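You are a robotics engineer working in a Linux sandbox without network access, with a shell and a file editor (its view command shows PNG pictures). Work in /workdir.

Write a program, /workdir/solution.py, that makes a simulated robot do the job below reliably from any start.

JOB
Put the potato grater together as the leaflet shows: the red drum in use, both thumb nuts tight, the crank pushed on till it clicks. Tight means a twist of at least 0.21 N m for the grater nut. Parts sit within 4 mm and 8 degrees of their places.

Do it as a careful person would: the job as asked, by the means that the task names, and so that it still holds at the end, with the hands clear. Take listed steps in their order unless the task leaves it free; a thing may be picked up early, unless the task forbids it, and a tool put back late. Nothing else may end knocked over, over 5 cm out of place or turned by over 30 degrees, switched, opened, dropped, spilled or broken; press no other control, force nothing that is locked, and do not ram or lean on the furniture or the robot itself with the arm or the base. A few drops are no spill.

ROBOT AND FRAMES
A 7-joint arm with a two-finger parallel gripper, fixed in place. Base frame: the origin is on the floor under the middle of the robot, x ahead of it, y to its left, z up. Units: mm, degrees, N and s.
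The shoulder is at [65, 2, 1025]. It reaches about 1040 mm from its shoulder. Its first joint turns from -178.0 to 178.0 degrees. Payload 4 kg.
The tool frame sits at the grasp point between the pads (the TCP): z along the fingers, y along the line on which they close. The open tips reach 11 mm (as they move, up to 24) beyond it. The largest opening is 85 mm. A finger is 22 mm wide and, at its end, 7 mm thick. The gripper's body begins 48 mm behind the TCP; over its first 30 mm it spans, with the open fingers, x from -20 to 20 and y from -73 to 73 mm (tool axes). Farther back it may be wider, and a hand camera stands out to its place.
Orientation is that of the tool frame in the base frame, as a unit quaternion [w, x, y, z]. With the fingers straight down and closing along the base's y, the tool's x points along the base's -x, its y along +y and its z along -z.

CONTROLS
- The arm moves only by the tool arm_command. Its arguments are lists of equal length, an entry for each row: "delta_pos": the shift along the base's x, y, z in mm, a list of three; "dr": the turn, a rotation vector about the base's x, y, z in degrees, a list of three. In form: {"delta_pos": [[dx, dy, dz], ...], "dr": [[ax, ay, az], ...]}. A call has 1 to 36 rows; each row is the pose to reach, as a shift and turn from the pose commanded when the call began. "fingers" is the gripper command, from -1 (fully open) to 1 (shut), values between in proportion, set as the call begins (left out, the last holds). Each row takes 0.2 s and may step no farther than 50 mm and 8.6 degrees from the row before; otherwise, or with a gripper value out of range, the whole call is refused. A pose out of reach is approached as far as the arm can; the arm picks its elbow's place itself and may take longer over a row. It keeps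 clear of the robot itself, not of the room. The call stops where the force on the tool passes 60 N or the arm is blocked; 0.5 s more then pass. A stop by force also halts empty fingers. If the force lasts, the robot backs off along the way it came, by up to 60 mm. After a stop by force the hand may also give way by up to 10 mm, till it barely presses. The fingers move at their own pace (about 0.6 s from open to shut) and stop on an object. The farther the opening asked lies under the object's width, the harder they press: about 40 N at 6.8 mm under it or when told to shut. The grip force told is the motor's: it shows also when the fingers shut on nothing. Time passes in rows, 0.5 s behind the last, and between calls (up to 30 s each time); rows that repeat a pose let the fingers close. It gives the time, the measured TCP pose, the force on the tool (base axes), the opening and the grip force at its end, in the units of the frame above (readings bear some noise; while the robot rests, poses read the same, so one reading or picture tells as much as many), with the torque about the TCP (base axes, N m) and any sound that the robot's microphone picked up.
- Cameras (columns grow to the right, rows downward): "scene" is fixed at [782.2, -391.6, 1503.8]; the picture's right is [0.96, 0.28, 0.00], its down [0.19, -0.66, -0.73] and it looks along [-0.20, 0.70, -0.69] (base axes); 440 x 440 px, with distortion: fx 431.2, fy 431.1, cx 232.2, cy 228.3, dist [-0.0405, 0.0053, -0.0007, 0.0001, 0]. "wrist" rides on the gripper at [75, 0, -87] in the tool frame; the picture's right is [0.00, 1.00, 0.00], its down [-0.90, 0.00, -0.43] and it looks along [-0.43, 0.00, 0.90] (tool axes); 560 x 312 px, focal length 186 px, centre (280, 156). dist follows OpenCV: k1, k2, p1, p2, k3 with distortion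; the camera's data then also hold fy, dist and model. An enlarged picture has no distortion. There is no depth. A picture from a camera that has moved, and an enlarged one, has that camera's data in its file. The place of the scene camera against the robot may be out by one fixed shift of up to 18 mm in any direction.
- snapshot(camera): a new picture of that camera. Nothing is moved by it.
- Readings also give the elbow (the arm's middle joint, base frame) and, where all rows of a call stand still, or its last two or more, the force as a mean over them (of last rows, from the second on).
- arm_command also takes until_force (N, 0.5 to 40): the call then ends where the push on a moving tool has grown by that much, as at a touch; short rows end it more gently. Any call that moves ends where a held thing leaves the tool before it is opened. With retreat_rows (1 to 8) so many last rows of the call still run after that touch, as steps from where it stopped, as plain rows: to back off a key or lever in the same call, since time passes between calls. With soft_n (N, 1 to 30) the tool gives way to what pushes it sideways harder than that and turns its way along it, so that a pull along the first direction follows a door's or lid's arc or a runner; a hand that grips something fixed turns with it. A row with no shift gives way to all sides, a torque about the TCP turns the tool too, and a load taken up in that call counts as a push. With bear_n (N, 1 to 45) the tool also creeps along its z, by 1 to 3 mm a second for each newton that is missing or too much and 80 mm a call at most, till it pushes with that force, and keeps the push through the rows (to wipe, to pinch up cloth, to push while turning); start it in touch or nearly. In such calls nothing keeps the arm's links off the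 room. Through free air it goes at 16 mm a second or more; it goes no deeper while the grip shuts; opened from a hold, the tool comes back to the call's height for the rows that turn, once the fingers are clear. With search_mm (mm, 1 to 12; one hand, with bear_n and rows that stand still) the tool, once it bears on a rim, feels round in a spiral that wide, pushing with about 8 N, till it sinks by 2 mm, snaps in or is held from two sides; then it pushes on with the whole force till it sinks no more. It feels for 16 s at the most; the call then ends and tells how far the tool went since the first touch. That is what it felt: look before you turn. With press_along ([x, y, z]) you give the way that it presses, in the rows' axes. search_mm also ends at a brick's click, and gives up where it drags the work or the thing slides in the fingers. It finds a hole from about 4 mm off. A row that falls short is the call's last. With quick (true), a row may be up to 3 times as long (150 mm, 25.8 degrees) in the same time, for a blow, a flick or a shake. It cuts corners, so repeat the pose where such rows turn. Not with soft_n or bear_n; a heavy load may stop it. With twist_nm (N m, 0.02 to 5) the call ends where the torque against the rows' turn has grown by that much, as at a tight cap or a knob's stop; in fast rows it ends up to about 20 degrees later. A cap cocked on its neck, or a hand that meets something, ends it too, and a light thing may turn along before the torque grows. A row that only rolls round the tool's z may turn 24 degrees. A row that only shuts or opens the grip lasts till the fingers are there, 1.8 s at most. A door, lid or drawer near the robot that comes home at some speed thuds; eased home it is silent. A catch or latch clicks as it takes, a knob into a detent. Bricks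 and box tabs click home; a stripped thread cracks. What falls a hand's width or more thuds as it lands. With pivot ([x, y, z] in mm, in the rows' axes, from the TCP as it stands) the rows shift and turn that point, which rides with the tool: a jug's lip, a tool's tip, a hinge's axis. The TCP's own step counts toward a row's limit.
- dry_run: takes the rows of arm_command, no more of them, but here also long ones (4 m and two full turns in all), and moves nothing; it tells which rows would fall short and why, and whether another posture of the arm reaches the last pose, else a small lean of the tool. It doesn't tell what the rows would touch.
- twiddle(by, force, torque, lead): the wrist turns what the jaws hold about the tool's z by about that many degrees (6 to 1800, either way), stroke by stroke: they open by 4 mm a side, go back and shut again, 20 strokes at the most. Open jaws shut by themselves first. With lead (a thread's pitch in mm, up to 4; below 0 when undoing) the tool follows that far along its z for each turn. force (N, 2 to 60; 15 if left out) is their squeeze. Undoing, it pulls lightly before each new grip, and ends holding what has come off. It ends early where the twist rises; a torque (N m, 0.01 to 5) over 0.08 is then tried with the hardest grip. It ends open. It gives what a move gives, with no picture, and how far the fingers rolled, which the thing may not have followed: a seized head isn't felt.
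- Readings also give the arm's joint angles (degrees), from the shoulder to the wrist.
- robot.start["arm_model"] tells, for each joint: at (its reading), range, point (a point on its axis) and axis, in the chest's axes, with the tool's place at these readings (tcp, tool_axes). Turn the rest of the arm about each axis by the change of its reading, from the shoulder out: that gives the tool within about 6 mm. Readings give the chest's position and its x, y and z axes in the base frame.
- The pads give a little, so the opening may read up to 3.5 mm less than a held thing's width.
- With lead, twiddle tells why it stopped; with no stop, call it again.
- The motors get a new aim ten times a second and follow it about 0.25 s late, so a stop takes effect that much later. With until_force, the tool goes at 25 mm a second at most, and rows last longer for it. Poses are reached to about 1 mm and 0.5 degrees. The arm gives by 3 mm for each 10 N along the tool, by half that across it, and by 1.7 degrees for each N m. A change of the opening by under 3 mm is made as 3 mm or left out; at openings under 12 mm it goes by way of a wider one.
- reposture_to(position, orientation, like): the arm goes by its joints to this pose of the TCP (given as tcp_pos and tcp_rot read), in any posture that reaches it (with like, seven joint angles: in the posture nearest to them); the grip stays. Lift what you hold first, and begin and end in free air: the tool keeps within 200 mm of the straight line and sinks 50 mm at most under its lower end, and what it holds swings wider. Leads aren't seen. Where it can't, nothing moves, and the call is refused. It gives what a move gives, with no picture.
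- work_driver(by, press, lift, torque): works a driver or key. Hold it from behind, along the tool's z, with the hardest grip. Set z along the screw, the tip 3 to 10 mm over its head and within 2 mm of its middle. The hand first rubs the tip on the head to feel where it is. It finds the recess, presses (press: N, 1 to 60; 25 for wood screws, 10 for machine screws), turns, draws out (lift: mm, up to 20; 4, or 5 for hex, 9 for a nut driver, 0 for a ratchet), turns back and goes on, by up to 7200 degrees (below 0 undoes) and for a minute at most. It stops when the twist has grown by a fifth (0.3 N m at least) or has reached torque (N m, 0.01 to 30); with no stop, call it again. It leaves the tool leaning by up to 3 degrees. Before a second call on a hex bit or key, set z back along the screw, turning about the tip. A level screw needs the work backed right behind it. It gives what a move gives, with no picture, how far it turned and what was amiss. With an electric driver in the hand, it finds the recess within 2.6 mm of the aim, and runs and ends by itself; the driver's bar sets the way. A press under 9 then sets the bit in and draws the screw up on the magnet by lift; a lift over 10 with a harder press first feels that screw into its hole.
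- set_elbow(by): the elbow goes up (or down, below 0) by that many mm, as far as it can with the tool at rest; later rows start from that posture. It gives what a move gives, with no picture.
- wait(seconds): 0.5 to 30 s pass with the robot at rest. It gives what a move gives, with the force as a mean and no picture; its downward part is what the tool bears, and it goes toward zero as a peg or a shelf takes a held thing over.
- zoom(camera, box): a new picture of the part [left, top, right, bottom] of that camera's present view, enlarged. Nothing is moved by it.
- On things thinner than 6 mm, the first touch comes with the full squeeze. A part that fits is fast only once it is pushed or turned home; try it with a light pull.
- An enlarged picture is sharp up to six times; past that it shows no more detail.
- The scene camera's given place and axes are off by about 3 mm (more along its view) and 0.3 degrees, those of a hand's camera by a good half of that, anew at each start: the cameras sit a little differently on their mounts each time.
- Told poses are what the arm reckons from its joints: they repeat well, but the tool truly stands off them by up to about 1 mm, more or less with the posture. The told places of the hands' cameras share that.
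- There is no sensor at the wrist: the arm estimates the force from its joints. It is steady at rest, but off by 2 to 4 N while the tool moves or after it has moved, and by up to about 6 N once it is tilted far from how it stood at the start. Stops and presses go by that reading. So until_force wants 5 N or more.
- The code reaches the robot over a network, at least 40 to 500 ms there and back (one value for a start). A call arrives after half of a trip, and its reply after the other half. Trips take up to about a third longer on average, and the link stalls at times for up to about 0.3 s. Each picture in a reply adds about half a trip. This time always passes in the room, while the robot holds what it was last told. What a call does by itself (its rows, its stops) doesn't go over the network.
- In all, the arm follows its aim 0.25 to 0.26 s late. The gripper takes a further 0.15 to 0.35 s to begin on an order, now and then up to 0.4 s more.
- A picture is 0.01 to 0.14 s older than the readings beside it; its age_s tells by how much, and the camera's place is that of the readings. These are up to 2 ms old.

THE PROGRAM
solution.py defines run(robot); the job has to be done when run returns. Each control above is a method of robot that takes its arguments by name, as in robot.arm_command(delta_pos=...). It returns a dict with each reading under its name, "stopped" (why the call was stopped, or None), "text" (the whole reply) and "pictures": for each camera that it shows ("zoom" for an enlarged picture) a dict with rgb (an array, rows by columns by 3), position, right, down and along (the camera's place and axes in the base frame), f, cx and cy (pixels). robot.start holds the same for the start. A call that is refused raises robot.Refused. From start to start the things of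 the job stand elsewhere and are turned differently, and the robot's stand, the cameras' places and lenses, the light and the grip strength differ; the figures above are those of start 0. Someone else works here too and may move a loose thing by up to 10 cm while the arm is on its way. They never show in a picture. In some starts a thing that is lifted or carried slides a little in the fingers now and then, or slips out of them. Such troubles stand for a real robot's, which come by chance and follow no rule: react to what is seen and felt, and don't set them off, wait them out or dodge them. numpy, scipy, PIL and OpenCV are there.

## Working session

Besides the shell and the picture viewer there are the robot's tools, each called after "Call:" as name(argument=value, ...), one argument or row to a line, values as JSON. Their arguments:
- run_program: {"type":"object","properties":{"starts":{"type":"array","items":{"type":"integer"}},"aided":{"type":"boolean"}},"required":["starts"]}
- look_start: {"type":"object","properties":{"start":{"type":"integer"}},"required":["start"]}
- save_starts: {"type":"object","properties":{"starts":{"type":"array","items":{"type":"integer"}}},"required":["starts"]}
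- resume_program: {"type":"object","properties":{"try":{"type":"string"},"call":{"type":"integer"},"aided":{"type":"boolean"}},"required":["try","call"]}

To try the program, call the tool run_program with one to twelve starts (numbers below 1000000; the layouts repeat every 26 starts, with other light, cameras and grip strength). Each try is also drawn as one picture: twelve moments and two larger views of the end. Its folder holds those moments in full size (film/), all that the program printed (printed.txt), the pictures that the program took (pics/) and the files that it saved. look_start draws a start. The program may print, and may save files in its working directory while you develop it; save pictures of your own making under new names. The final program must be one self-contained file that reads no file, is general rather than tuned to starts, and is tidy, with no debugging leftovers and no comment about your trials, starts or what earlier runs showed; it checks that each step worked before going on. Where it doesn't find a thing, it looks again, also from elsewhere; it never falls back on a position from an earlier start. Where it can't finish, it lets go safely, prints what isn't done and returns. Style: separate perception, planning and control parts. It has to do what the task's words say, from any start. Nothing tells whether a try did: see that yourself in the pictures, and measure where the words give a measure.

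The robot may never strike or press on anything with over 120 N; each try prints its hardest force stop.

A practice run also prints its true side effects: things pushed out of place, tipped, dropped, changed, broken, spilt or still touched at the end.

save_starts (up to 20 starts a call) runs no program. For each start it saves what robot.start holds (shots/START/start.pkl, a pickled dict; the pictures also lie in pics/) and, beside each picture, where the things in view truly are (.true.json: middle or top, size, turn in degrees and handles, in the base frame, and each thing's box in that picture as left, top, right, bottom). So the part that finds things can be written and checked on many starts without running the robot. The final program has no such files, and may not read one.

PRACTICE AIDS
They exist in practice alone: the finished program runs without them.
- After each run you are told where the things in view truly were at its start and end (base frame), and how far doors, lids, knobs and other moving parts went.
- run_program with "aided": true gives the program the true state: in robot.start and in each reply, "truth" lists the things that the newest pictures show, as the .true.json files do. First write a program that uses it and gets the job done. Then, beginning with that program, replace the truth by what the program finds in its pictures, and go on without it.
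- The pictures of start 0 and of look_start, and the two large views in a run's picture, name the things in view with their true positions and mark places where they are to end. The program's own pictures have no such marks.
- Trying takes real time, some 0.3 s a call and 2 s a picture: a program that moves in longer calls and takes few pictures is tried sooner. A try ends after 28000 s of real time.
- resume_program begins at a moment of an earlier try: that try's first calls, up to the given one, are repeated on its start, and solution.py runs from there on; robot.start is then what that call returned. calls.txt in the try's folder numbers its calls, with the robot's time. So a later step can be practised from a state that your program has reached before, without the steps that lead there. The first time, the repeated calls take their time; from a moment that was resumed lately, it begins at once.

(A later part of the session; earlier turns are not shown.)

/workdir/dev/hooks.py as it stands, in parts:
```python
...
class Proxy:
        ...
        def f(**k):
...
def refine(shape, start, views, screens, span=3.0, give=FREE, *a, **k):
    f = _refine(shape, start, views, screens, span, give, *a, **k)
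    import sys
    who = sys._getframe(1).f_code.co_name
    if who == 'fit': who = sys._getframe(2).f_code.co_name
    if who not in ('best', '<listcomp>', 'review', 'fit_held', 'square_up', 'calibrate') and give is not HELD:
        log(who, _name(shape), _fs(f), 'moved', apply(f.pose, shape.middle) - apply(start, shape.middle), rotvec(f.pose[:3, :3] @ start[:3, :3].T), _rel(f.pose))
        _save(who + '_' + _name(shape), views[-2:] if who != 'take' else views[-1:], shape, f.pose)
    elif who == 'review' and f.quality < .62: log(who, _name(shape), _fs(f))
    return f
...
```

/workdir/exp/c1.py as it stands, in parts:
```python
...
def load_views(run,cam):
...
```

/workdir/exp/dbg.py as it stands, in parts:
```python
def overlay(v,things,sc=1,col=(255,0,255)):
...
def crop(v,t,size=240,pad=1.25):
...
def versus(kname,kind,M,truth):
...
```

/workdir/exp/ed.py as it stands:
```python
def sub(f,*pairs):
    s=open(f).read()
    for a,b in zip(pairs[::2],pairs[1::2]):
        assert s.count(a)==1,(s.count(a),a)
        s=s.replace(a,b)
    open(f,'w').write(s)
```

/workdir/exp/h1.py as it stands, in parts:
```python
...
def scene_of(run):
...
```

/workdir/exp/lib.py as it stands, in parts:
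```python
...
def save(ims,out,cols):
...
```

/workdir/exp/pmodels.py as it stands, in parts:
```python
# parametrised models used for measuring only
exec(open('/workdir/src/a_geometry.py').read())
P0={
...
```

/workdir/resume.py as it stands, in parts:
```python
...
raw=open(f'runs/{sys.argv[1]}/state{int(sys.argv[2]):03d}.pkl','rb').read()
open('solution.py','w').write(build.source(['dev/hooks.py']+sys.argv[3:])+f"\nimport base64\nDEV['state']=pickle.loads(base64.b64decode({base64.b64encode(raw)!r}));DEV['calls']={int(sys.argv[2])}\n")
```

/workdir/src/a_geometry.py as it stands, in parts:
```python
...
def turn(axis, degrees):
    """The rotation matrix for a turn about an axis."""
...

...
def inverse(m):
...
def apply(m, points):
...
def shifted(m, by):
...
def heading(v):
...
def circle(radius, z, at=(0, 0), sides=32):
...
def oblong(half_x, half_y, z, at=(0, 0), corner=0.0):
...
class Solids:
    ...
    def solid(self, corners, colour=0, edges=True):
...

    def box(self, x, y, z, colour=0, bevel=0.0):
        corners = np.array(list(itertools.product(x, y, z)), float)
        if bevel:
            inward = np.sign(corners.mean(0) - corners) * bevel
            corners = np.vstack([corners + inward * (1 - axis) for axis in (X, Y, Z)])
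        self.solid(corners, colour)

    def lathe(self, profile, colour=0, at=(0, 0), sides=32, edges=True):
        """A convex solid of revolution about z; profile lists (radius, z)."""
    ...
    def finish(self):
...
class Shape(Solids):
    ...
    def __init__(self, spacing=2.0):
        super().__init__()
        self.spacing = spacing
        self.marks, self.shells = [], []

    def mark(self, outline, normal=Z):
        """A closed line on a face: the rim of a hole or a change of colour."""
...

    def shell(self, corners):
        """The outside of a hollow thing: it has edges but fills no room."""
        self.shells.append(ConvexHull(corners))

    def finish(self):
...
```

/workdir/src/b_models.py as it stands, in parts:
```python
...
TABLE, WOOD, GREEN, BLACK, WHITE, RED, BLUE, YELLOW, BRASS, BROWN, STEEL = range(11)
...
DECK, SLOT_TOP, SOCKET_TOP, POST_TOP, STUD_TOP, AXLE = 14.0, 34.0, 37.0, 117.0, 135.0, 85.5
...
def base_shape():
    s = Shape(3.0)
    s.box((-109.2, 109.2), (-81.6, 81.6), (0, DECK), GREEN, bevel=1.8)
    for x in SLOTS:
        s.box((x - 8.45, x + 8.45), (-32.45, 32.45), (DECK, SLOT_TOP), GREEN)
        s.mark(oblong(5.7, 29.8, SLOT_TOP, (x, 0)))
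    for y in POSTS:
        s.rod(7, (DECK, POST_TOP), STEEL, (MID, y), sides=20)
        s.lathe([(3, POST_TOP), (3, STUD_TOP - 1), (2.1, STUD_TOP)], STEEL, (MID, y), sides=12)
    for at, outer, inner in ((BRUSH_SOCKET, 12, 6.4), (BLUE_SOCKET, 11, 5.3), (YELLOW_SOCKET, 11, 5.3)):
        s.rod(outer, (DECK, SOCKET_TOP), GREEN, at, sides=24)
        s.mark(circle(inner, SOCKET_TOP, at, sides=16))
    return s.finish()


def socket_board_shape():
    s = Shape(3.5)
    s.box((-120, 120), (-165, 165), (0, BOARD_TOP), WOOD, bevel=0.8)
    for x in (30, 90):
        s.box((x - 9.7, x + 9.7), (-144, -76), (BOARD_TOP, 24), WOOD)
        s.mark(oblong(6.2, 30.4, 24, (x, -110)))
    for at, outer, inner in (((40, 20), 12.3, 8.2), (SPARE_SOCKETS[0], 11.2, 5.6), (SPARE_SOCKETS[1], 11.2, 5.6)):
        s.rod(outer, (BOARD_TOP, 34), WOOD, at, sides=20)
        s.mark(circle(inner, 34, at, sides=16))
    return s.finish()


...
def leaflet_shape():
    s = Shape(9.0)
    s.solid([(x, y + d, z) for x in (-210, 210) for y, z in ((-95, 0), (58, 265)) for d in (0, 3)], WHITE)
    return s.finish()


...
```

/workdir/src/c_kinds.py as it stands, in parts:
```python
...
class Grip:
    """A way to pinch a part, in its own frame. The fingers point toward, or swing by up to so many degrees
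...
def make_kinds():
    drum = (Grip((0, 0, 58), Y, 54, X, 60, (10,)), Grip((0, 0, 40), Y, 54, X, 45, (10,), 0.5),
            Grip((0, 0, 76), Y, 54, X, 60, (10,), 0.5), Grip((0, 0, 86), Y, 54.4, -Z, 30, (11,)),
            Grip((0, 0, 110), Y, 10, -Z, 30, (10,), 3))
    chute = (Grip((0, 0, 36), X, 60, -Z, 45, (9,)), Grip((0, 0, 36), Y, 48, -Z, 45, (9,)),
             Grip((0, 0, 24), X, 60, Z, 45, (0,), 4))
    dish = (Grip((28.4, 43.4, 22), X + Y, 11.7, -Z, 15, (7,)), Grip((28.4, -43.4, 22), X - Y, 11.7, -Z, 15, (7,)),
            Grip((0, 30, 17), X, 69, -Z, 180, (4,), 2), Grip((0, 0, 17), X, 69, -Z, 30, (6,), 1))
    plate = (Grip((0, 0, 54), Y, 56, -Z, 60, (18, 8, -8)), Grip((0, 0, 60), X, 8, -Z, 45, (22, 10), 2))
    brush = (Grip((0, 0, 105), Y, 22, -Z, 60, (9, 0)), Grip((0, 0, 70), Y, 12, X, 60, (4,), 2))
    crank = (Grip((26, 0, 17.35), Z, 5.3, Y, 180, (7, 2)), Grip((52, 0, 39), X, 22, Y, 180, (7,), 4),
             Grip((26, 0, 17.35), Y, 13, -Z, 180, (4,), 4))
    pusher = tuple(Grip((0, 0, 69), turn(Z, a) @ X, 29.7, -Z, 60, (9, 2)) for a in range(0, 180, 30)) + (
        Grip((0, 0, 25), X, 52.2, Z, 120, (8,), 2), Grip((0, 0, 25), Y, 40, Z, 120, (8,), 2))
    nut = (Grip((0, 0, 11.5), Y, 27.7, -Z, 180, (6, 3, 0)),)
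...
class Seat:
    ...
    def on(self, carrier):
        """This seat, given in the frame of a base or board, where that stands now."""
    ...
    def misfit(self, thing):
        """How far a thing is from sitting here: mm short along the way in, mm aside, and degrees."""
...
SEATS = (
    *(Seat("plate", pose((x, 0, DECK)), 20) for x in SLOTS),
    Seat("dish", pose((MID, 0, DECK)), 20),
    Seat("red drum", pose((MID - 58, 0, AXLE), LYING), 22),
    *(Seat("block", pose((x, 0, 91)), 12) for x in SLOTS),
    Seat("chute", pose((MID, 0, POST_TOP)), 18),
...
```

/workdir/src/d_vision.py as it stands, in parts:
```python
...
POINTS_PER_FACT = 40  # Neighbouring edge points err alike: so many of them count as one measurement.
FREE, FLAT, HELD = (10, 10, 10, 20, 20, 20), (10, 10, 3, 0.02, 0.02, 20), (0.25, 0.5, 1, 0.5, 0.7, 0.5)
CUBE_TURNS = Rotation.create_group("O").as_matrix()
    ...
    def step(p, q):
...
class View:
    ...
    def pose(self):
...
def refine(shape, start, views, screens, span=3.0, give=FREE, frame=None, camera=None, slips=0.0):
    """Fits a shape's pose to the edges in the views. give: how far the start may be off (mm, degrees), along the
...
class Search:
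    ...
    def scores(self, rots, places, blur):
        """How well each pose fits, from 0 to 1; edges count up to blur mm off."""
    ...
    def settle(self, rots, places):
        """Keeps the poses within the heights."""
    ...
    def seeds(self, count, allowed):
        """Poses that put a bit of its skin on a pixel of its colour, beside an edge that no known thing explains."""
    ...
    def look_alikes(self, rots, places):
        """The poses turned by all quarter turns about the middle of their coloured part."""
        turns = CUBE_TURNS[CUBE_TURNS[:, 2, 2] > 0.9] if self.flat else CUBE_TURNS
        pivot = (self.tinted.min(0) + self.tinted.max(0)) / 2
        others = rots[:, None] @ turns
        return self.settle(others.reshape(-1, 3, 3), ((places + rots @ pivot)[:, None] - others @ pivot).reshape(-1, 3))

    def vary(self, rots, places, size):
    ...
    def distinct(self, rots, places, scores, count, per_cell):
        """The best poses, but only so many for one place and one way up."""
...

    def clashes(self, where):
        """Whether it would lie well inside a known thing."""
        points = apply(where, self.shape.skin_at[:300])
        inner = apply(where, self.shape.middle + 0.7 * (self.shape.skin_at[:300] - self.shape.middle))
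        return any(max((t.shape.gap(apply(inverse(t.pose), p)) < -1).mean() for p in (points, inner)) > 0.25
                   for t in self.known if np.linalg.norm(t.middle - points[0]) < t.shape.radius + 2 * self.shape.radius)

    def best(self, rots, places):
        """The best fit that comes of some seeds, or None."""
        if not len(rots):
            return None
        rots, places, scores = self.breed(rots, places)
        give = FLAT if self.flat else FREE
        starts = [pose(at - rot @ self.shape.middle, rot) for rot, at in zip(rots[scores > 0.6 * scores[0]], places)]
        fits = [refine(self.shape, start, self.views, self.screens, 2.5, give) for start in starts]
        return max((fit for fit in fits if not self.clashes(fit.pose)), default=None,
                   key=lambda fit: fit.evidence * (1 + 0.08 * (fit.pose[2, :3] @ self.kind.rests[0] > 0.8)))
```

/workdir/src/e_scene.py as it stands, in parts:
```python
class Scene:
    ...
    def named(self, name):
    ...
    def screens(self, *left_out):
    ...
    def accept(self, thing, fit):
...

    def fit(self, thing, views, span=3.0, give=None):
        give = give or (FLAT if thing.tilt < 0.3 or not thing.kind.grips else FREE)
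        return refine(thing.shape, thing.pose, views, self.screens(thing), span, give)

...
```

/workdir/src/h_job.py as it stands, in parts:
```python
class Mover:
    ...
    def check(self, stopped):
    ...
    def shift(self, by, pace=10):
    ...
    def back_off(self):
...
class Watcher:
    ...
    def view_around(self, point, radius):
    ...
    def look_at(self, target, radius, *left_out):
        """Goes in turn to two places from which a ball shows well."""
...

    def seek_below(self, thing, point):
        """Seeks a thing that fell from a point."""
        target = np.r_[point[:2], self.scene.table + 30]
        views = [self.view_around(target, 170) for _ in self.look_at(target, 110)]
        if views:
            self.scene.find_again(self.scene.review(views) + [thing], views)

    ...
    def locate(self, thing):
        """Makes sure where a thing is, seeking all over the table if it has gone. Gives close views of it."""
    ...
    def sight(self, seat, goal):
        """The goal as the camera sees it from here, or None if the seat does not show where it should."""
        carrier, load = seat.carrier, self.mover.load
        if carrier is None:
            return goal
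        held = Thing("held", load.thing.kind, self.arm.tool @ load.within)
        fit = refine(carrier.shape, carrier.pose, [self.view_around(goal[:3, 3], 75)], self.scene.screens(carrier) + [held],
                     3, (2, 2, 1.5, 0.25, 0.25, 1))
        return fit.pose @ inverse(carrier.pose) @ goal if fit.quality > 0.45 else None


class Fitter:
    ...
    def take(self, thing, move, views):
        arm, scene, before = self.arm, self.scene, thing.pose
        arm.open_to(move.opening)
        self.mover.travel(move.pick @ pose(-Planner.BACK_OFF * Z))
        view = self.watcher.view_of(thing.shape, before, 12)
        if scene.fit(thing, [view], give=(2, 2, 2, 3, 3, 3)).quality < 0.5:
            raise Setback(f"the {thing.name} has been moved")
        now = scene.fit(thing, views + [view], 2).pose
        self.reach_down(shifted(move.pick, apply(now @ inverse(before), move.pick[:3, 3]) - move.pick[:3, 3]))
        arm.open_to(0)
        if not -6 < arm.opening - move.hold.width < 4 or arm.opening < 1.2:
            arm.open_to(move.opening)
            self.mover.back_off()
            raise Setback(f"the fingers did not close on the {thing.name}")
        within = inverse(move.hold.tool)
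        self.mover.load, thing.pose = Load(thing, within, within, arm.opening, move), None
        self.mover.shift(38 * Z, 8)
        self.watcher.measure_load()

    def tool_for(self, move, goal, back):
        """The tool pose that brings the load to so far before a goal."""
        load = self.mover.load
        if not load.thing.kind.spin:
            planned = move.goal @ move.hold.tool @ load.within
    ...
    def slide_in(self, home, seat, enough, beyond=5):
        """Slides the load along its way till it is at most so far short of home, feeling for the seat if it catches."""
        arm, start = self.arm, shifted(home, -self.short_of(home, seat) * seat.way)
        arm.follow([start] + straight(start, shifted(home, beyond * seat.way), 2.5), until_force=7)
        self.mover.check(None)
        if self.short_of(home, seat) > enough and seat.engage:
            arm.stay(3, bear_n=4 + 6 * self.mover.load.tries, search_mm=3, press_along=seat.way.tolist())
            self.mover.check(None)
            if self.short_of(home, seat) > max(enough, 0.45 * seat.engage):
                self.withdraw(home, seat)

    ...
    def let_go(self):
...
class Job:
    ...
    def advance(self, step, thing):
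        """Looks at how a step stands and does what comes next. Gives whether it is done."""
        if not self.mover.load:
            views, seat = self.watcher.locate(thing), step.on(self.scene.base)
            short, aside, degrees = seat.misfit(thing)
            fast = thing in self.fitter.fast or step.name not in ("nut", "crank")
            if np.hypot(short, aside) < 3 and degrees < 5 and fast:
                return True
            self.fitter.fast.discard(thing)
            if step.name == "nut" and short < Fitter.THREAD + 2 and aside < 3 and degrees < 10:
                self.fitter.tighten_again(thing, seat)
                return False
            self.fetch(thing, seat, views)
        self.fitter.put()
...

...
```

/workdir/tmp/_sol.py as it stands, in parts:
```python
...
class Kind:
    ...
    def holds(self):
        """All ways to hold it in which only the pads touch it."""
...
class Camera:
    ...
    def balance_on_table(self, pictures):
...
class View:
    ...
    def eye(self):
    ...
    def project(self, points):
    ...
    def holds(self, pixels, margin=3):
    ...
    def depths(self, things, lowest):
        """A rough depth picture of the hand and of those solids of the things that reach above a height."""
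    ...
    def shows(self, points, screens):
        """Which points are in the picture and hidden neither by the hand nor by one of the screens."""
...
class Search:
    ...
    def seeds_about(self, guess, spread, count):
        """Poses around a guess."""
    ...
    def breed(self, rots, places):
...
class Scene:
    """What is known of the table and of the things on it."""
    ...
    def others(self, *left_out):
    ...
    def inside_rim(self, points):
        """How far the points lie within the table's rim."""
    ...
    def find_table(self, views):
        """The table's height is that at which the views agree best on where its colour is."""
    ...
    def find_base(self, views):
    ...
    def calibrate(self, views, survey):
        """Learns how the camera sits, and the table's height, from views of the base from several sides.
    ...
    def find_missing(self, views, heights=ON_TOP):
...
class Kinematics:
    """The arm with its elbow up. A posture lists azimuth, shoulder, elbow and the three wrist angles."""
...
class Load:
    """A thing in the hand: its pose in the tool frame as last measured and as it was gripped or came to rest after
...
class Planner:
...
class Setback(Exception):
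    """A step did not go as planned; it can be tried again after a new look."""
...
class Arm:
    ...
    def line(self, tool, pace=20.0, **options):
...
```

```bash
cd /workdir; cat > /tmp/e4.py <<'E'
import sys; sys.path.insert(0,'exp')
from ed import sub
sub('src/d_vision.py',"(0.25, 0.5, 1, 0.5, 0.7, 0.5)","(0.5, 0.5, 2, 0.5, 1.5, 0.5)",
'''    def clashes(self, where):
        """Whether it would lie well inside a known thing."""
        points = apply(where, self.shape.skin_at[:300])
        inner = apply(where, self.shape.middle + 0.7 * (self.shape.skin_at[:300] - self.shape.middle))
        return any(max((t.shape.gap(apply(inverse(t.pose), p)) < -1).mean() for p in (points, inner)) > 0.25
                   for t in self.known if np.linalg.norm(t.middle - points[0]) < t.shape.radius + 2 * self.shape.radius)
''','''    def plausible(self, where):
        """Whether it could rest there: on the table or on a known thing, and not inside one."""
        shape, middle = self.shape, apply(where, self.shape.middle)
        skin = shape.skin_at[:400]
        core = skin - 0.9 * shape.skin_normal[:400]
        gap = apply(where, shape.corners)[:, 2].min() - self.table
        for thing in self.known:
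            if np.linalg.norm(thing.middle - middle) < thing.shape.radius + shape.radius + 5:
                relative = inverse(thing.pose) @ where
                deep, shared = thing.shape.fills(apply(relative, skin), 3.5), thing.shape.fills(apply(relative, core), 0)
                if deep.mean() > 0.04 or shared.mean() > 0.4:
                    return False
                gap = min(gap, thing.shape.gap(apply(relative, np.vstack([skin, shape.wire]))).min())
        return gap < 5
''',
"for fit in fits if not self.clashes(fit.pose))","for fit in fits if self.plausible(fit.pose))")
sub('src/a_geometry.py',
'''        self.marks, self.shells = [], []
''','''        self.marks, self.shells, self.holes = [], [], []
''',
'''    def shell(self, corners):''','''    def hole(self, outline):
        """A slot or socket that goes down from a top face."""
        self.mark(outline)
        self.holes.append(ConvexHull(outline[:, :2]).equations)

    def fills(self, points, depth):
        """Which points lie deeper than so much in the body, and not in one of its holes."""
        inside = self.gap(points) < -depth
        for hole in self.holes:
            inside &= (points[:, :2] @ hole[:, :2].T + hole[:, 2]).max(1) > 3
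        return inside

    def shell(self, corners):''')
sub('src/b_models.py',
"s.mark(oblong(5.7, 29.8, SLOT_TOP, (x, 0)))","s.hole(oblong(5.7, 29.8, SLOT_TOP, (x, 0)))",
"s.mark(circle(inner, SOCKET_TOP, at, sides=16))","s.hole(circle(inner, SOCKET_TOP, at, sides=16))",
"s.mark(oblong(6.2, 30.4, 24, (x, -110)))","s.hole(oblong(6.2, 30.4, 24, (x, -110)))",
"s.mark(circle(inner, 34, at, sides=16))","s.hole(circle(inner, 34, at, sides=16))")
sub('src/c_kinds.py',
"Grip((28.4, 43.4, 22), X + Y, 11.7, -Z, 15, (7,)), Grip((28.4, -43.4, 22), X - Y, 11.7, -Z, 15, (7,))",
"Grip((29.8, 44.8, 22), X + Y, 14.7, -Z, 15, (9,)), Grip((29.8, -44.8, 22), X - Y, 14.7, -Z, 15, (9,))")
sub('src/e_scene.py',
'''    def fit(self, thing, views, span=3.0, give=None):''','''    def find_on_shaft(self, crank, views, seat):
        """Seeks the crank on its shaft, turned any way."""
        search = self.search(crank, views, self.ANYWHERE)
        starts = np.array([seat.pose @ pose(along * Z, turn(Z, angle)) for angle in range(0, 360, 2) for along in range(-6, 7, 2)])
        rots, places = starts[:, :3, :3], starts[:, :3, :3] @ crank.shape.middle + starts[:, :3, 3]
        frame = pose(seat.pose[:3, 3], seat.pose[:3, :3])
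        fits = [refine(crank.shape, starts[k], views, self.screens(crank), 2, (1, 1, 4, 1.5, 1.5, 10), frame)
                for k in np.argsort(-search.scores(rots, places, 3))[:8]]
        return self.accept(crank, max(fits, key=lambda fit: fit.evidence))

    def fit(self, thing, views, span=3.0, give=None):''')
sub('src/h_job.py',
'''    def seek_below(self''','''    def inspect_crank(self, crank, seat):
        """Whether the crank shows on its shaft."""
        hub = apply(seat.pose, 30 * Z)
        return self.scene.find_on_shaft(crank, [self.view_around(hub, 95) for _ in self.look_at(hub, 65, crank)], seat)

    def seek_below(self''',
'''        return fit.pose @ inverse(carrier.pose) @ goal if fit.quality > 0.45 else None
''','''        if fit.edges > 0.5:
            return fit.pose @ inverse(carrier.pose) @ goal
        return goal if fit.shown < 1 else None
''',
'''        self.mover.load, thing.pose = Load(thing, within, within, arm.opening, move), None
        self.mover.shift(38 * Z, 8)
''','''        self.mover.load, thing.pose = Load(thing, within, within, arm.opening, move), None
        if arm.line(shifted(arm.tool, 14 * Z), 4, until_force=10) and arm.opening > 1.2:
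            self.let_go()
            self.mover.back_off()
            raise Setback(f"the {thing.name} is held fast")
        self.mover.check(None)
        self.mover.shift(24 * Z, 8)
''',
"max(enough, 0.45 * seat.engage)","max(enough, 0.25 * seat.engage)",
'''        if not self.mover.load:
            views, seat = self.watcher.locate(thing), step.on(self.scene.base)
''','''        if step.name == "crank" and thing in self.fitter.fast:
            if self.watcher.inspect_crank(thing, step.on(self.scene.base)):
                return True
        if not self.mover.load:
            views, seat = self.watcher.locate(thing), step.on(self.scene.base)
''')
E
python3 /tmp/e4.py
cat > exp/k1.py <<'E'
exec(open('/workdir/exp/h1.py').read().split("if __name__")[0])
for run,c0,cs in (('015_start3',517,(567,571,575,577)),('015_start1',566,(617,621,625,627))):
    S=scene_of(run);st=pickle.load(open(f'runs/{run}/state{c0}.pkl','rb'))
    for t,p in zip(S.things,st['poses']): t.pose=p
    A=[v for v in load_views(run,S.camera) if cs[0]-3<=v.call<=cs[1]+1];print([(v.call,round(v.focal)) for v in A])
    cr=S.named('crank')[0];seat=SEATS[9].on(S.base)
    for V in (A[0::2],A[1::2]):
        print(S.find_on_shaft(cr,V,seat),seat.misfit(cr),heading(seat.pose[:3,:3].T@cr.pose[:3,0]),S.fit(cr,V))
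E
python3 exp/k1.py | grep -v '^ *\[ ' | cut -c1-200
```

```text
Traceback (most recent call last):
  File "/workdir/exp/k1.py", line 1, in <module>
    exec(open('/workdir/exp/h1.py').read().split("if __name__")[0])
    ~~~~^^^^^^^^^^^^^^^^^^^^^^^^^^^^^^^^^^^^^^^^^^^^^^^^^^^^^^^^^^^
  File "<string>", line 1
    exec(open('/workdir/exp/c1.py').read().split("
                                                 ^
SyntaxError: unterminated string literal (detected at line 1)
```

```bash
cd /workdir; python3 - <<'E'
a=open('exp/c1.py').read().split("if __name__")[0]
b=open('exp/h1.py').read().split('\n',1)[1].split("if __name__=='__main__'")[0]
open('exp/L.py','w').write(a+b+'''def state_scene(run,c0):
    S=scene_of(run);st=pickle.load(open(f'runs/{run}/state{c0:03d}.pkl','rb'))
    for t,p in zip(S.things,st['poses']): t.pose=p
    S.fitted={SEATS[a]:S.things[b] for a,b in st['fitted'].items()}
    return S,Planner(S,Kinematics(st['start']))
def fs(f): return 'None' if f is None else f"q{f.quality:.2f} e{f.edges:.2f} c{f.colour:.2f} s{f.shown:.1f}"
''')
E
cat > exp/k1.py <<'E'
exec(open('/workdir/exp/L.py').read())
ims=[]
for run,c0,cs in (('015_start3',517,(567,571,575,577)),('015_start1',566,(617,621,625,627))):
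    S,P=state_scene(run,c0)
    A=[v for v in load_views(run,S.camera) if cs[0]-3<=v.call<=cs[1]+1];print([(v.call,round(v.focal)) for v in A])
    cr=S.named('crank')[0];seat=SEATS[9].on(S.base)
    for V in (A[0::2],A[1::2]):
        print(S.find_on_shaft(cr,V,seat),np.round(seat.misfit(cr),1),heading(seat.pose[:3,:3].T@cr.pose[:3,0]),fs(S.fit(cr,V)))
    ims+=[overlay(v,[cr]) for v in A[:3]]
save(ims,'tmp/m.png',3)
E
python3 exp/k1.py
```

```text
[(568, 646), (569, 276), (571, 1068), (572, 276)]
True [0.2 0.9 0.2] -0.5080914255017479 q0.87 e0.87 c0.88 s5.9
True [-0.   0.4  0.3] 0.22047591242127587 q0.88 e0.89 c0.86 s6.9
[(618, 778), (619, 255), (621, 989), (622, 274)]
True [-0.9  0.9  0.2] -0.2531308877657192 q0.88 e0.89 c0.88 s3.8
True [-1.1  0.5  0.4] -0.4138358084823735 q0.90 e0.91 c0.89 s5.1
```

View /workdir/tmp/m.png

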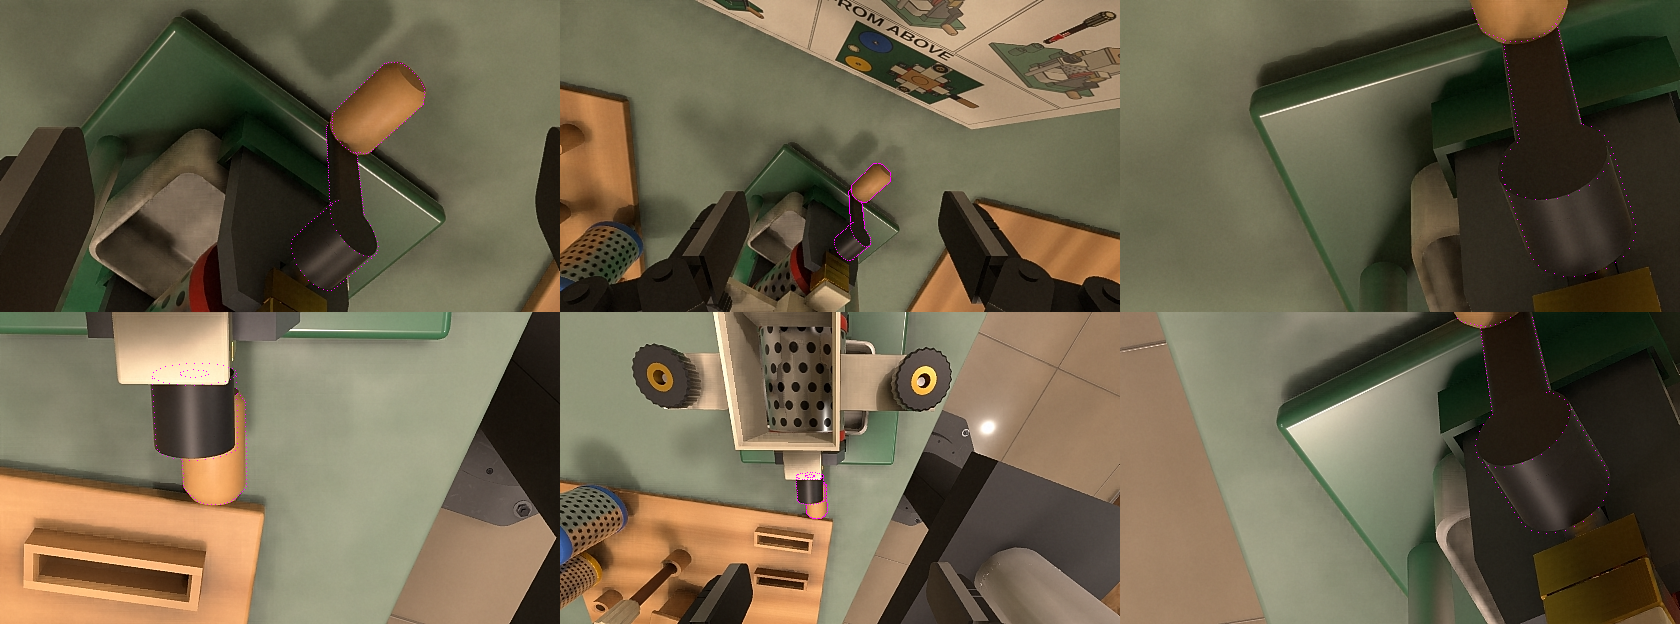

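```bash
cd /workdir; cat > exp/s1.py <<'E'
exec(open('/workdir/exp/L.py').read())
for run in sys.argv[1:]:
    n=int(run.split('start')[1]);c0=int(sorted(glob.glob(f'runs/{run}/state*.pkl'))[0][-7:-4]);t0=time.time()
    S=Scene();A=[v for v in load_views(run,S.camera) if v.call<=c0];V=[v for v in A if v.width==560];W=[v for v in A if v.width!=560]
    S.camera.balance_on_table([v.rgb for v in W[:6]]);S.find_table(W[:6]);S.find_base(W[:6]);S.find_missing(W[:6])
    m1=[t.name for t in S.things if t.pose is None]
    if m1: S.find_missing(W)
    S.calibrate(V,W)
    TT=json.load(open(f'shots/{n%26}/pics/000_scene.true.json'))['things']+[t for v in W if len(v.rec)>4 for t in v.rec[4]]
    bad=[(t.name,r[0].round(),round(r[1])) for t in S.others() for r in [versus(t.name,t.kind,t.pose,TT)] if r and (np.linalg.norm(r[0])>5 or abs(r[1])>12)]
    print(n,len(W),'first missing',m1,'missing',[t.name for t in S.things if t.pose is None],'bad',bad,f'{time.time()-t0:.0f}s',flush=True)
    pickle.dump((S.table,S.rim,[t.pose for t in S.things]),open(f'tmp/world{n}.pkl','wb'))
E
python3 exp/s1.py 014_start{0,1,2,3,4,6} > tmp/a.txt 2>&1 & python3 exp/s1.py 014_start{7,8,9,10,11,12} > tmp/b.txt 2>&1; wait; cat tmp/a.txt tmp/b.txt
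```

```text
0 6 first missing [] missing [] bad [] 28s
1 6 first missing [] missing [] bad [('crank', array([-3.,  1.,  9.]), 6), ('block', array([ 0., -1.,  6.]), 14), ('block', array([-2., -1.,  3.]), 17)] 30s
2 6 first missing [] missing [] bad [] 31s
3 6 first missing [] missing [] bad [] 31s
4 6 first missing [] missing [] bad [] 36s
6 12 first missing [] missing [] bad [('block', array([ 2., -1.,  5.]), 35)] 37s
7 6 first missing [] missing [] bad [('brush', array([-5.,  2.,  0.]), 6), ('block', array([ 56., 389.,  -5.]), 18)] 28s
8 12 first missing ['nut'] missing [] bad [] 34s
9 6 first missing [] missing [] bad [('block', array([-3., -1.,  5.]), 54)] 31s
10 6 first missing ['leaflet'] missing [] bad [] 32s
11 6 first missing [] missing [] bad [('blue drum', array([ 10., -10., -13.]), 83), ('block', array([-3.,  1.,  7.]), -83)] 36s
12 6 first missing [] missing [] bad [('dish', array([1., 1., 2.]), 177)] 33s
```

```bash
cd /workdir; cat > exp/s2.py <<'E'
exec(open('/workdir/exp/L.py').read())
ims=[]
for n,name in ((11,'blue drum'),(12,'dish'),(7,'block')):
    run=f'014_start{n}';c0=int(sorted(glob.glob(f'runs/{run}/state*.pkl'))[0][-7:-4]);S=Scene();S.camera.balance=scene_of(run).camera.balance
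    A=[v for v in load_views(run,S.camera) if v.call<=c0];V=[v for v in A if v.width==560];W=[v for v in A if v.width!=560]
    S.table,S.rim,P=pickle.load(open(f'tmp/world{n}.pkl','rb'))
    for t,p in zip(S.things,P): t.pose=p
    old=[t.pose for t in S.things];S.calibrate(V,W)
    for t,p in zip(S.things,old): t.pose=p
    th=S.named(name)[-1];print(n,th.middle,th.pose[:3,2],fs(S.fit(th,W)))
    vs=sorted(W,key=lambda v:np.linalg.norm(v.project(th.middle)[0]-v.centre))[:2];ims+=[crop(v,th,280,1.5) for v in vs]
    for k in range(2):
        s=S.search(th,W,(-3,40));s.random=np.random.default_rng(k);r,p,sc=s.breed(*s.seeds_about(th.pose,8,8000))
        for rot,at in list(zip(r,p))[:3]:
            f=refine(th.shape,pose(at-rot@th.shape.middle,rot),W,s.screens,2.5);print('   ',fs(f),f'{f.evidence:.2f}',apply(f.pose,th.shape.middle),f.pose[:3,2],s.plausible(f.pose))
save(ims,'tmp/m.png',6)
E
python3 exp/s2.py
```

```text
11 [561.54  82.88 787.98] [ 0.49 -0.57 -0.66] q0.74 e0.68 c0.85 s6.4
    q0.70 e0.65 c0.79 s7.4 1.10 [551.69  94.22 800.99] [-0.49  0.57  0.66] True
    q0.71 e0.64 c0.83 s6.6 1.00 [561.55  83.02 787.47] [ 0.48 -0.55 -0.69] True
    q0.73 e0.68 c0.82 s6.6 1.15 [561.52  83.16 787.18] [ 0.46 -0.54 -0.7 ] True
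    q0.73 e0.68 c0.82 s6.6 1.16 [561.64  83.35 786.98] [ 0.46 -0.54 -0.7 ] True
    q0.71 e0.66 c0.81 s6.5 1.02 [561.57  83.   787.48] [ 0.47 -0.55 -0.69] True
    q0.70 e0.66 c0.78 s7.4 1.10 [551.69  94.23 800.99] [-0.49  0.57  0.66] True
12 [185.45 403.05 767.05] [ 0.05 -0.   -1.  ] q0.87 e0.85 c0.90 s7.6
    q0.85 e0.81 c0.92 s12.0 3.07 [185.71 403.37 764.54] [-0.01 -0.01  1.  ] True
    q0.87 e0.85 c0.90 s7.6 2.29 [185.45 403.06 767.05] [ 0.05 -0.   -1.  ] True
    q0.65 e0.54 c0.85 s11.5 0.84 [190.34 404.61 774.65] [0.54 0.05 0.84] True
    q0.85 e0.81 c0.92 s12.0 3.07 [185.73 403.4  764.6 ] [-0.01 -0.    1.  ] True
    q0.87 e0.85 c0.90 s7.6 2.29 [185.44 403.05 767.03] [ 0.05 -0.   -1.  ] True
    q0.72 e0.65 c0.86 s7.0 1.11 [190.86 404.91 773.  ] [-0.5  -0.19 -0.84] True
7 [775.85 360.68 757.26] [-0.23 -0.2   0.95] q0.66 e0.70 c0.57 s11.9
    q0.66 e0.70 c0.57 s11.9 1.47 [775.95 360.79 757.03] [-0.23 -0.2   0.95] True
    q0.61 e0.61 c0.62 s8.9 0.84 [776.16 360.99 757.22] [-0.36 -0.31  0.88] True
    q0.57 e0.55 c0.63 s10.5 0.64 [777.74 357.94 761.1 ] [-0.66  0.11  0.74] True
    q0.66 e0.70 c0.57 s11.9 1.49 [775.92 360.81 757.04] [-0.23 -0.2   0.95] True
    q0.62 e0.62 c0.60 s9.3 0.90 [777.3  360.38 756.63] [-0.45 -0.23  0.86] True
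    q0.62 e0.64 c0.60 s8.5 0.91 [770.74 351.55 768.26] [-0.35 -0.27  0.9 ] False
```

View /workdir/tmp/m.png

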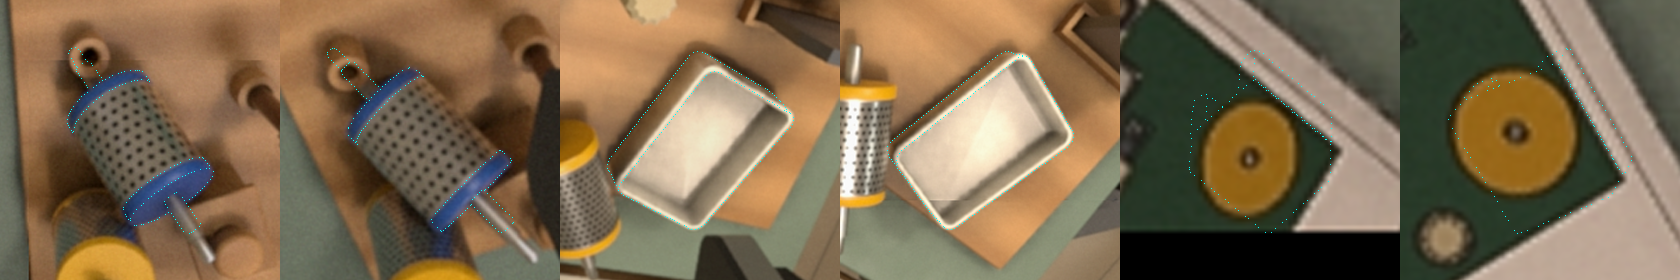

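```bash
cd /workdir; cat > exp/s3.py <<'E'
exec(open('/workdir/exp/L.py').read())
ims=[]
for n in (0,1,2,3,4,6,7,8,9,10,11,12):
    run=f'014_start{n}';c0=int(sorted(glob.glob(f'runs/{run}/state*.pkl'))[0][-7:-4]);S=scene_of(run)
    W=[v for v in load_views(run,S.camera) if v.call<=c0 and v.width!=560]
    S.table,S.rim,P=pickle.load(open(f'tmp/world{n}.pkl','rb'))
    for t,p in zip(S.things,P): t.pose=p
    th=S.named('leaflet')[0];T=[t for t in json.load(open(f'shots/{n}/pics/000_scene.true.json'))['things'] if 'leaflet' in t['name']]
    print(n,th.pose[:3,3],round(heading(th.pose[:3,0])),fs(S.fit(th,W)),[(apply(inverse(th.pose),t['centre']).round(),t['yaw'],t['size']) for t in T])
    v=max(W,key=lambda v:v.shows(apply(th.pose,th.shape.wire),[]).sum());im=v.rgb.copy()
    for u in v.project(apply(th.pose,th.shape.wire))[0]: cv2.circle(im,tuple(u.round().astype(int).tolist()),4,(255,0,255),-1)
    ims.append(cv2.resize(im,None,fx=.36,fy=.36,interpolation=cv2.INTER_AREA))
save(ims,'tmp/m.png',4)
E
python3 exp/s3.py
```

```text
0 [701.3  642.26 740.39] -37 q0.79 e0.81 c0.78 s2.0 []
1 [ 774.26 -220.79  738.9 ] -91 q0.69 e0.65 c0.77 s3.0 []
2 [ 718.97 -168.9   737.74] -90 q0.65 e0.57 c0.78 s3.8 [(array([  1.,   2., 135.]), -90.0, [420.0, 193.0, 265.0])]
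3 [788.24 -40.18 738.53] -97 q0.76 e0.75 c0.78 s3.3 []
4 [754.69 -45.36 738.92] -85 q0.58 e0.51 c0.70 s3.6 []
6 [711.89 454.99 741.01] -49 q0.73 e0.70 c0.78 s3.1 []
7 [430.9  776.44 745.26] -135 q0.59 e0.56 c0.66 s2.6 []
8 [732.07 541.47 736.27] -54 q0.61 e0.49 c0.83 s2.6 []
9 [745.37 -92.63 740.81] -73 q0.65 e0.59 c0.76 s3.6 []
10 [ 763.09 -211.07  741.15] -83 q0.69 e0.63 c0.80 s2.6 []
11 [ 780.65 -217.48  740.18] -95 q0.72 e0.68 c0.80 s2.9 []
12 [828.21 361.38 739.18] -42 q0.78 e0.74 c0.85 s2.4 []
```

View /workdir/tmp/m.png

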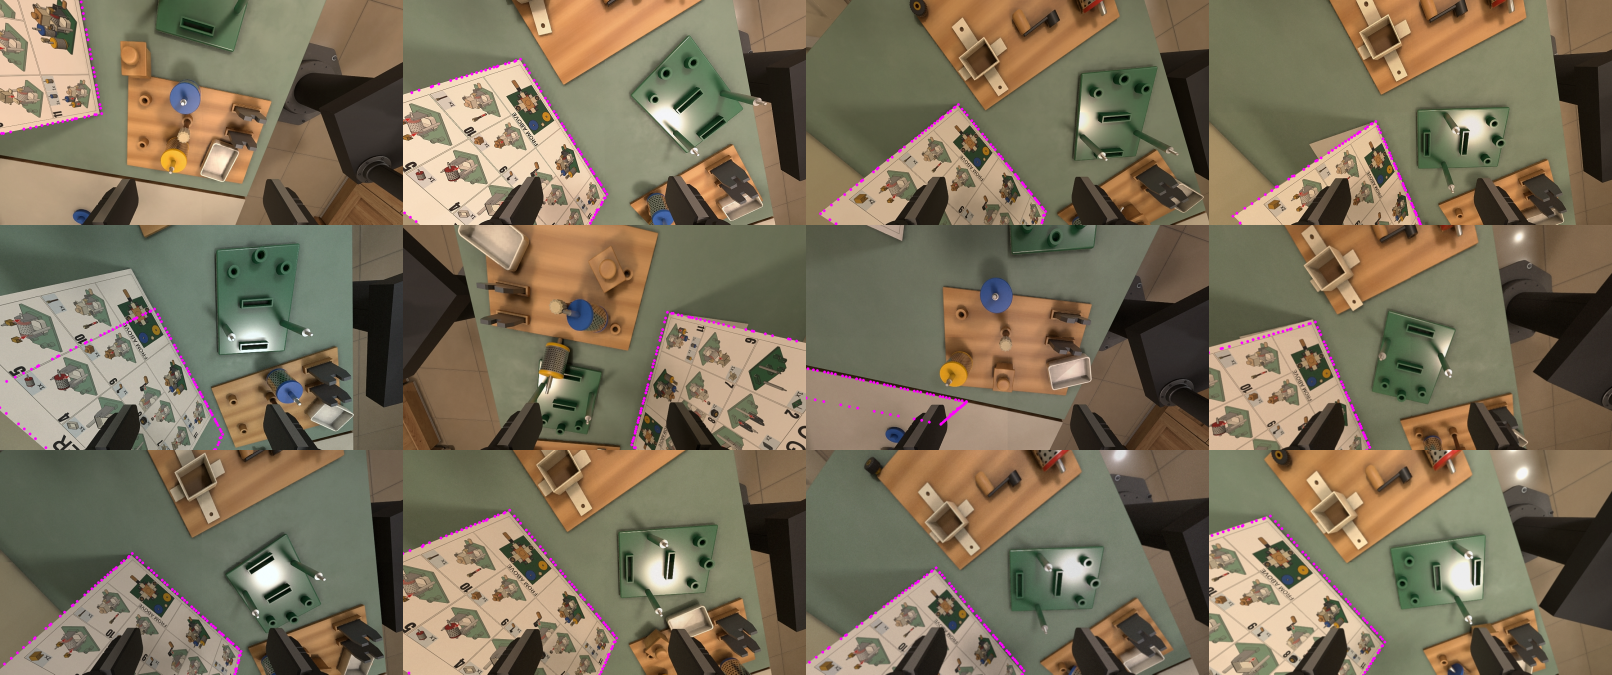

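```bash
cd /workdir; cat > exp/s4.py <<'E'
exec(open('/workdir/exp/L.py').read())
ims=[]
for n in (11,8):
    run=f'014_start{n}';c0=int(sorted(glob.glob(f'runs/{run}/state*.pkl'))[0][-7:-4]);S=scene_of(run);S.camera.error=np.eye(4)
    A=[v for v in load_views(run,S.camera) if v.call<=c0];V=[v for v in A if v.width==560];W=[v for v in A if v.width!=560]
    S.table,S.rim,P=pickle.load(open(f'tmp/world{n}.pkl','rb'))
    S.base.pose=P[0];S.calibrate(V,[]);M=P[3]
    u,w=np.meshgrid(np.arange(-220,220,.5),np.arange(316,-10,-.5));pts=apply(M,np.stack([u,-95+w*.5,w*.866],-1).reshape(-1,3))
    L=[]
    for v in W:
        px=v.project(pts)[0];ok=v.holds(px)&np.isinf(v.depths([],0))[px[:,1].clip(0,v.height-1).astype(int),px[:,0].clip(0,v.width-1).astype(int)]
        im=cv2.remap(v.rgb,px.reshape(*u.shape,2).astype(np.float32),None,cv2.INTER_LINEAR).astype(float);im[~ok.reshape(u.shape)]=np.nan;L.append(im)
    im=np.nan_to_num(np.nanmedian(L,0)).astype(np.uint8)
    for x in range(-200,201,50): cv2.putText(im,str(x),(2*(x+220)-10,648),0,.4,(0,255,255));im[625:635,2*(x+220)]=(0,255,255)
    for y in range(0,301,50): cv2.putText(im,str(y),(12,2*(316-y)+4),0,.4,(0,255,255));im[2*(316-y),:10]=(0,255,255)
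    ims.append(im)
save(ims,'tmp/m.png',2)
E
python3 exp/s4.py 2>&1 | grep -v -i warn
```

```text
  im=np.nan_to_num(np.nanmedian(L,0)).astype(np.uint8)
```

View /workdir/tmp/m.png

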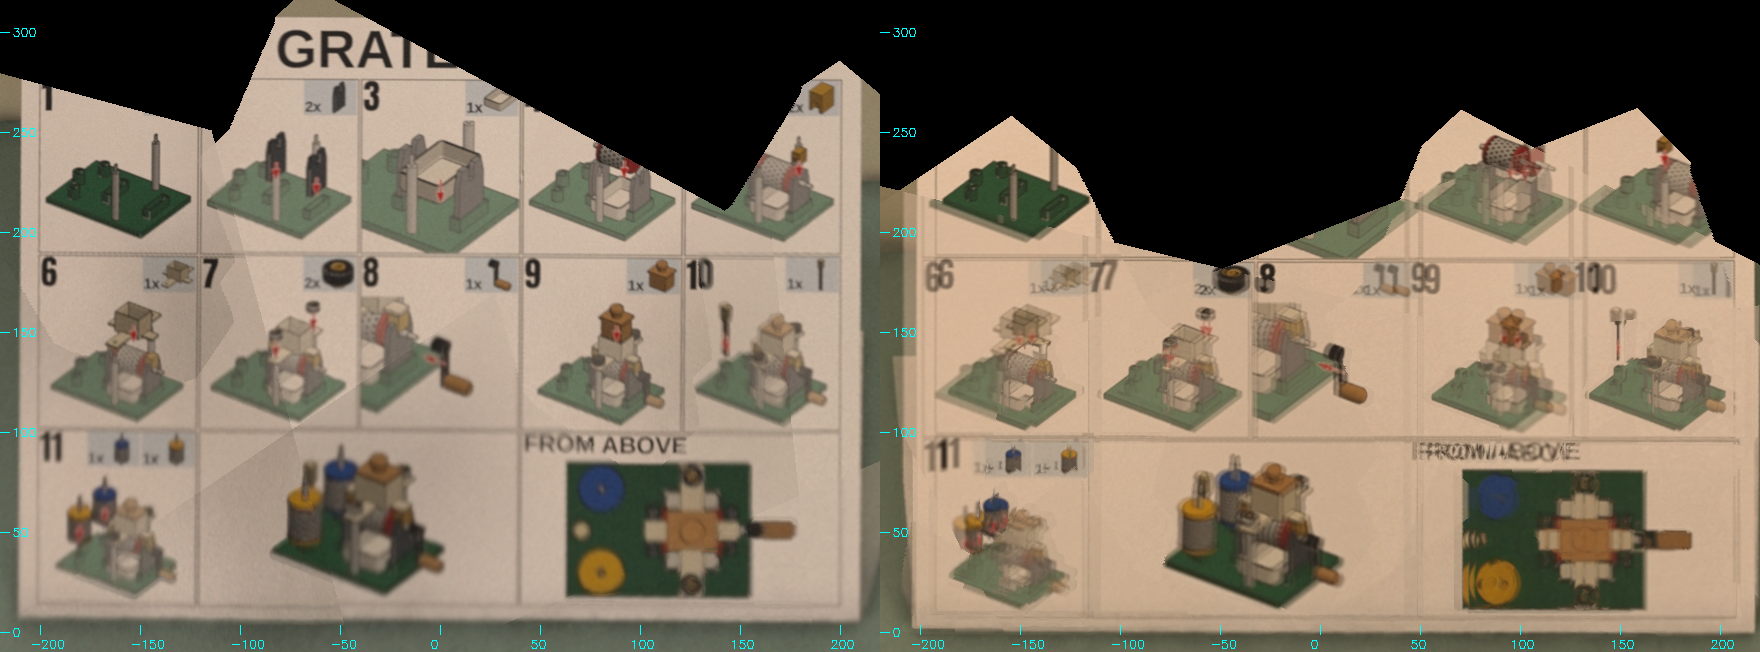

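```bash
cd /workdir; cat > /tmp/e5.py <<'E'
import sys; sys.path.insert(0,'exp')
from ed import sub
sub('src/b_models.py',
'''    s.solid([(x, y + d, z) for x in (-210, 210) for y, z in ((-95, 0), (58, 265)) for d in (0, 3)], WHITE)
    return s.finish()
''','''    sheet = pose((0, -95, 0), turn(X, 60))
    s.solid(apply(sheet, list(itertools.product((-210, 210), (5, 308), (-3, 0)))), WHITE)
    s.solid(apply(sheet, list(itertools.product((63, 155), (18, 84), (0, 0.5)))), GREEN)
    for top in (101, 277):
        s.mark(apply(sheet, [(-201, top, 0), (201, top, 0), (201, top - 88, 0), (-201, top - 88, 0)]), sheet[:3, 2])
    s.box((-205, 205), (-90, 96), (0, 2), WHITE, edges=False)
    return s.finish()
''')
sub('src/a_geometry.py',"def box(self, x, y, z, colour=0, bevel=0.0):","def box(self, x, y, z, colour=0, bevel=0.0, edges=True):",
"""        self.solid(corners, colour)

    def lathe""","""        self.solid(corners, colour, edges)

    def lathe""")
sub('src/d_vision.py',
'''        """The poses turned by all quarter turns about the middle of their coloured part."""
        turns = CUBE_TURNS[CUBE_TURNS[:, 2, 2] > 0.9] if self.flat else CUBE_TURNS
        pivot = (self.tinted.min(0) + self.tinted.max(0)) / 2
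        others = rots[:, None] @ turns
        return self.settle(others.reshape(-1, 3, 3), ((places + rots @ pivot)[:, None] - others @ pivot).reshape(-1, 3))
''','''        """The poses turned by all quarter turns about the middle of their coloured part; a board's also slid along."""
        turns = CUBE_TURNS[CUBE_TURNS[:, 2, 2] > 0.9] if self.flat else CUBE_TURNS
        pivot = (self.tinted.min(0) + self.tinted.max(0)) / 2
        others = (rots[:, None] @ turns).reshape(-1, 3, 3)
        moved = np.repeat(places + rots @ pivot, len(turns), axis=0) - others @ pivot
        for along in np.arange(-200, 201, 10) if self.flat else ():
            others, moved = np.vstack([others, rots]), np.vstack([moved, places + along * rots[..., 0]])
        return self.settle(others, moved)
''',
'''        rots, places, scores = self.breed(rots, places)
        give = FLAT if self.flat else FREE
        starts = [pose(at - rot @ self.shape.middle, rot) for rot, at in zip(rots[scores > 0.6 * scores[0]], places)]
        fits = [refine(self.shape, start, self.views, self.screens, 2.5, give) for start in starts]
        return max((fit for fit in fits if self.plausible(fit.pose)), default=None,
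                   key=lambda fit: fit.evidence * (1 + 0.08 * (fit.pose[2, :3] @ self.kind.rests[0] > 0.8)))''',
'''        rots, places, scores = self.breed(rots, places)
        fits = self.polish(rots[scores > 0.6 * scores[0]], places)
        rots, places = self.look_alikes(fits[0].pose[None, :3, :3], apply(fits[0].pose, self.shape.middle)[None])
        rots, places, _ = self.distinct(rots, places, self.scores(rots, places, 3), 4, 1)
        fits = sorted(fits + self.polish(rots, places), key=self.merit, reverse=True)
        return next((fit for fit in fits if self.plausible(fit.pose)), None)''',
'''    def best(self, rots, places):''','''    def merit(self, fit):
        return fit.evidence * (1 + 0.08 * (fit.pose[2, :3] @ self.kind.rests[0] > 0.8))

    def polish(self, rots, places):
        """The fits that come of some poses, the best first."""
        return sorted((refine(self.shape, pose(at - rot @ self.shape.middle, rot), self.views, self.screens, 2.5,
                              FLAT if self.flat else FREE) for rot, at in zip(rots, places)), key=self.merit, reverse=True)

    def best(self, rots, places):''')
sub('dev/hooks.py',"'best', '<listcomp>',","'best', '<listcomp>', '<genexpr>', 'polish', 'find_on_shaft',")
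E
python3 /tmp/e5.py; cat > exp/s5.py <<'E'
exec(open('/workdir/exp/L.py').read())
for n in map(int,sys.argv[1:]):
    run=f'014_start{n}';c0=int(sorted(glob.glob(f'runs/{run}/state*.pkl'))[0][-7:-4]);S=scene_of(run);S.camera.error=np.eye(4)
    A=[v for v in load_views(run,S.camera) if v.call<=c0];V=[v for v in A if v.width==560];W=[v for v in A if v.width!=560]
    S.table,S.rim,P=pickle.load(open(f'tmp/world{n}.pkl','rb'));S.base.pose=P[0];S.calibrate(V,[]);th=S.named('leaflet')[0];t0=time.time()
    s=S.search(th,W,(-3,3));f=s.best(*s.seeds(40000,lambda at:S.inside_rim(at)>-20))
    print(n,len(W),fs(f),f and (f.pose[:3,3],round(heading(f.pose[:3,0]))),'old',P[3][:3,3],f'{time.time()-t0:.0f}s',flush=True)
E
python3 exp/s5.py 0 1 2 3 4 6 & python3 exp/s5.py 7 8 9 10 11 12; wait
```

```text
7 6 q0.86 e0.87 c0.84 s5.0 (array([791.58, 468.88, 740.78]), -52) old [430.9  776.44 745.26] 2s
0 6 q0.83 e0.80 c0.86 s5.2 (array([701.02, 641.64, 740.09]), -37) old [701.3  642.26 740.39] 2s
1 6 q0.81 e0.80 c0.84 s8.2 (array([ 774.74, -219.57,  737.4 ]), -92) old [ 774.26 -220.79  738.9 ] 2s
8 12 q0.78 e0.74 c0.84 s7.3 (array([731.35, 531.4 , 740.75]), -54) old [732.07 541.47 736.27] 4s
2 6 q0.80 e0.78 c0.83 s10.0 (array([ 717.31, -169.66,  738.22]), -89) old [ 718.97 -168.9   737.74] 2s
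9 6 q0.74 e0.68 c0.83 s9.7 (array([745.62, -93.17, 738.01]), -73) old [745.37 -92.63 740.81] 2s
3 6 q0.82 e0.81 c0.84 s8.8 (array([784.44, -41.53, 740.63]), -97) old [788.24 -40.18 738.53] 2s
10 6 q0.83 e0.82 c0.85 s7.8 (array([ 763.91, -210.85,  741.76]), -83) old [ 763.09 -211.07  741.15] 2s
4 6 q0.75 e0.69 c0.84 s7.5 (array([ 758.46, -134.98,  738.16]), -85) old [754.69 -45.36 738.92] 2s
11 6 q0.77 e0.73 c0.85 s8.0 (array([ 780.62, -217.55,  742.23]), -95) old [ 780.65 -217.48  740.18] 2s
12 6 q0.83 e0.82 c0.85 s6.5 (array([827.63, 360.23, 740.84]), -42) old [828.21 361.38 739.18] 2s
6 12 q0.82 e0.82 c0.84 s8.8 (array([712.76, 455.39, 741.03]), -49) old [711.89 454.99 741.01] 3s
```

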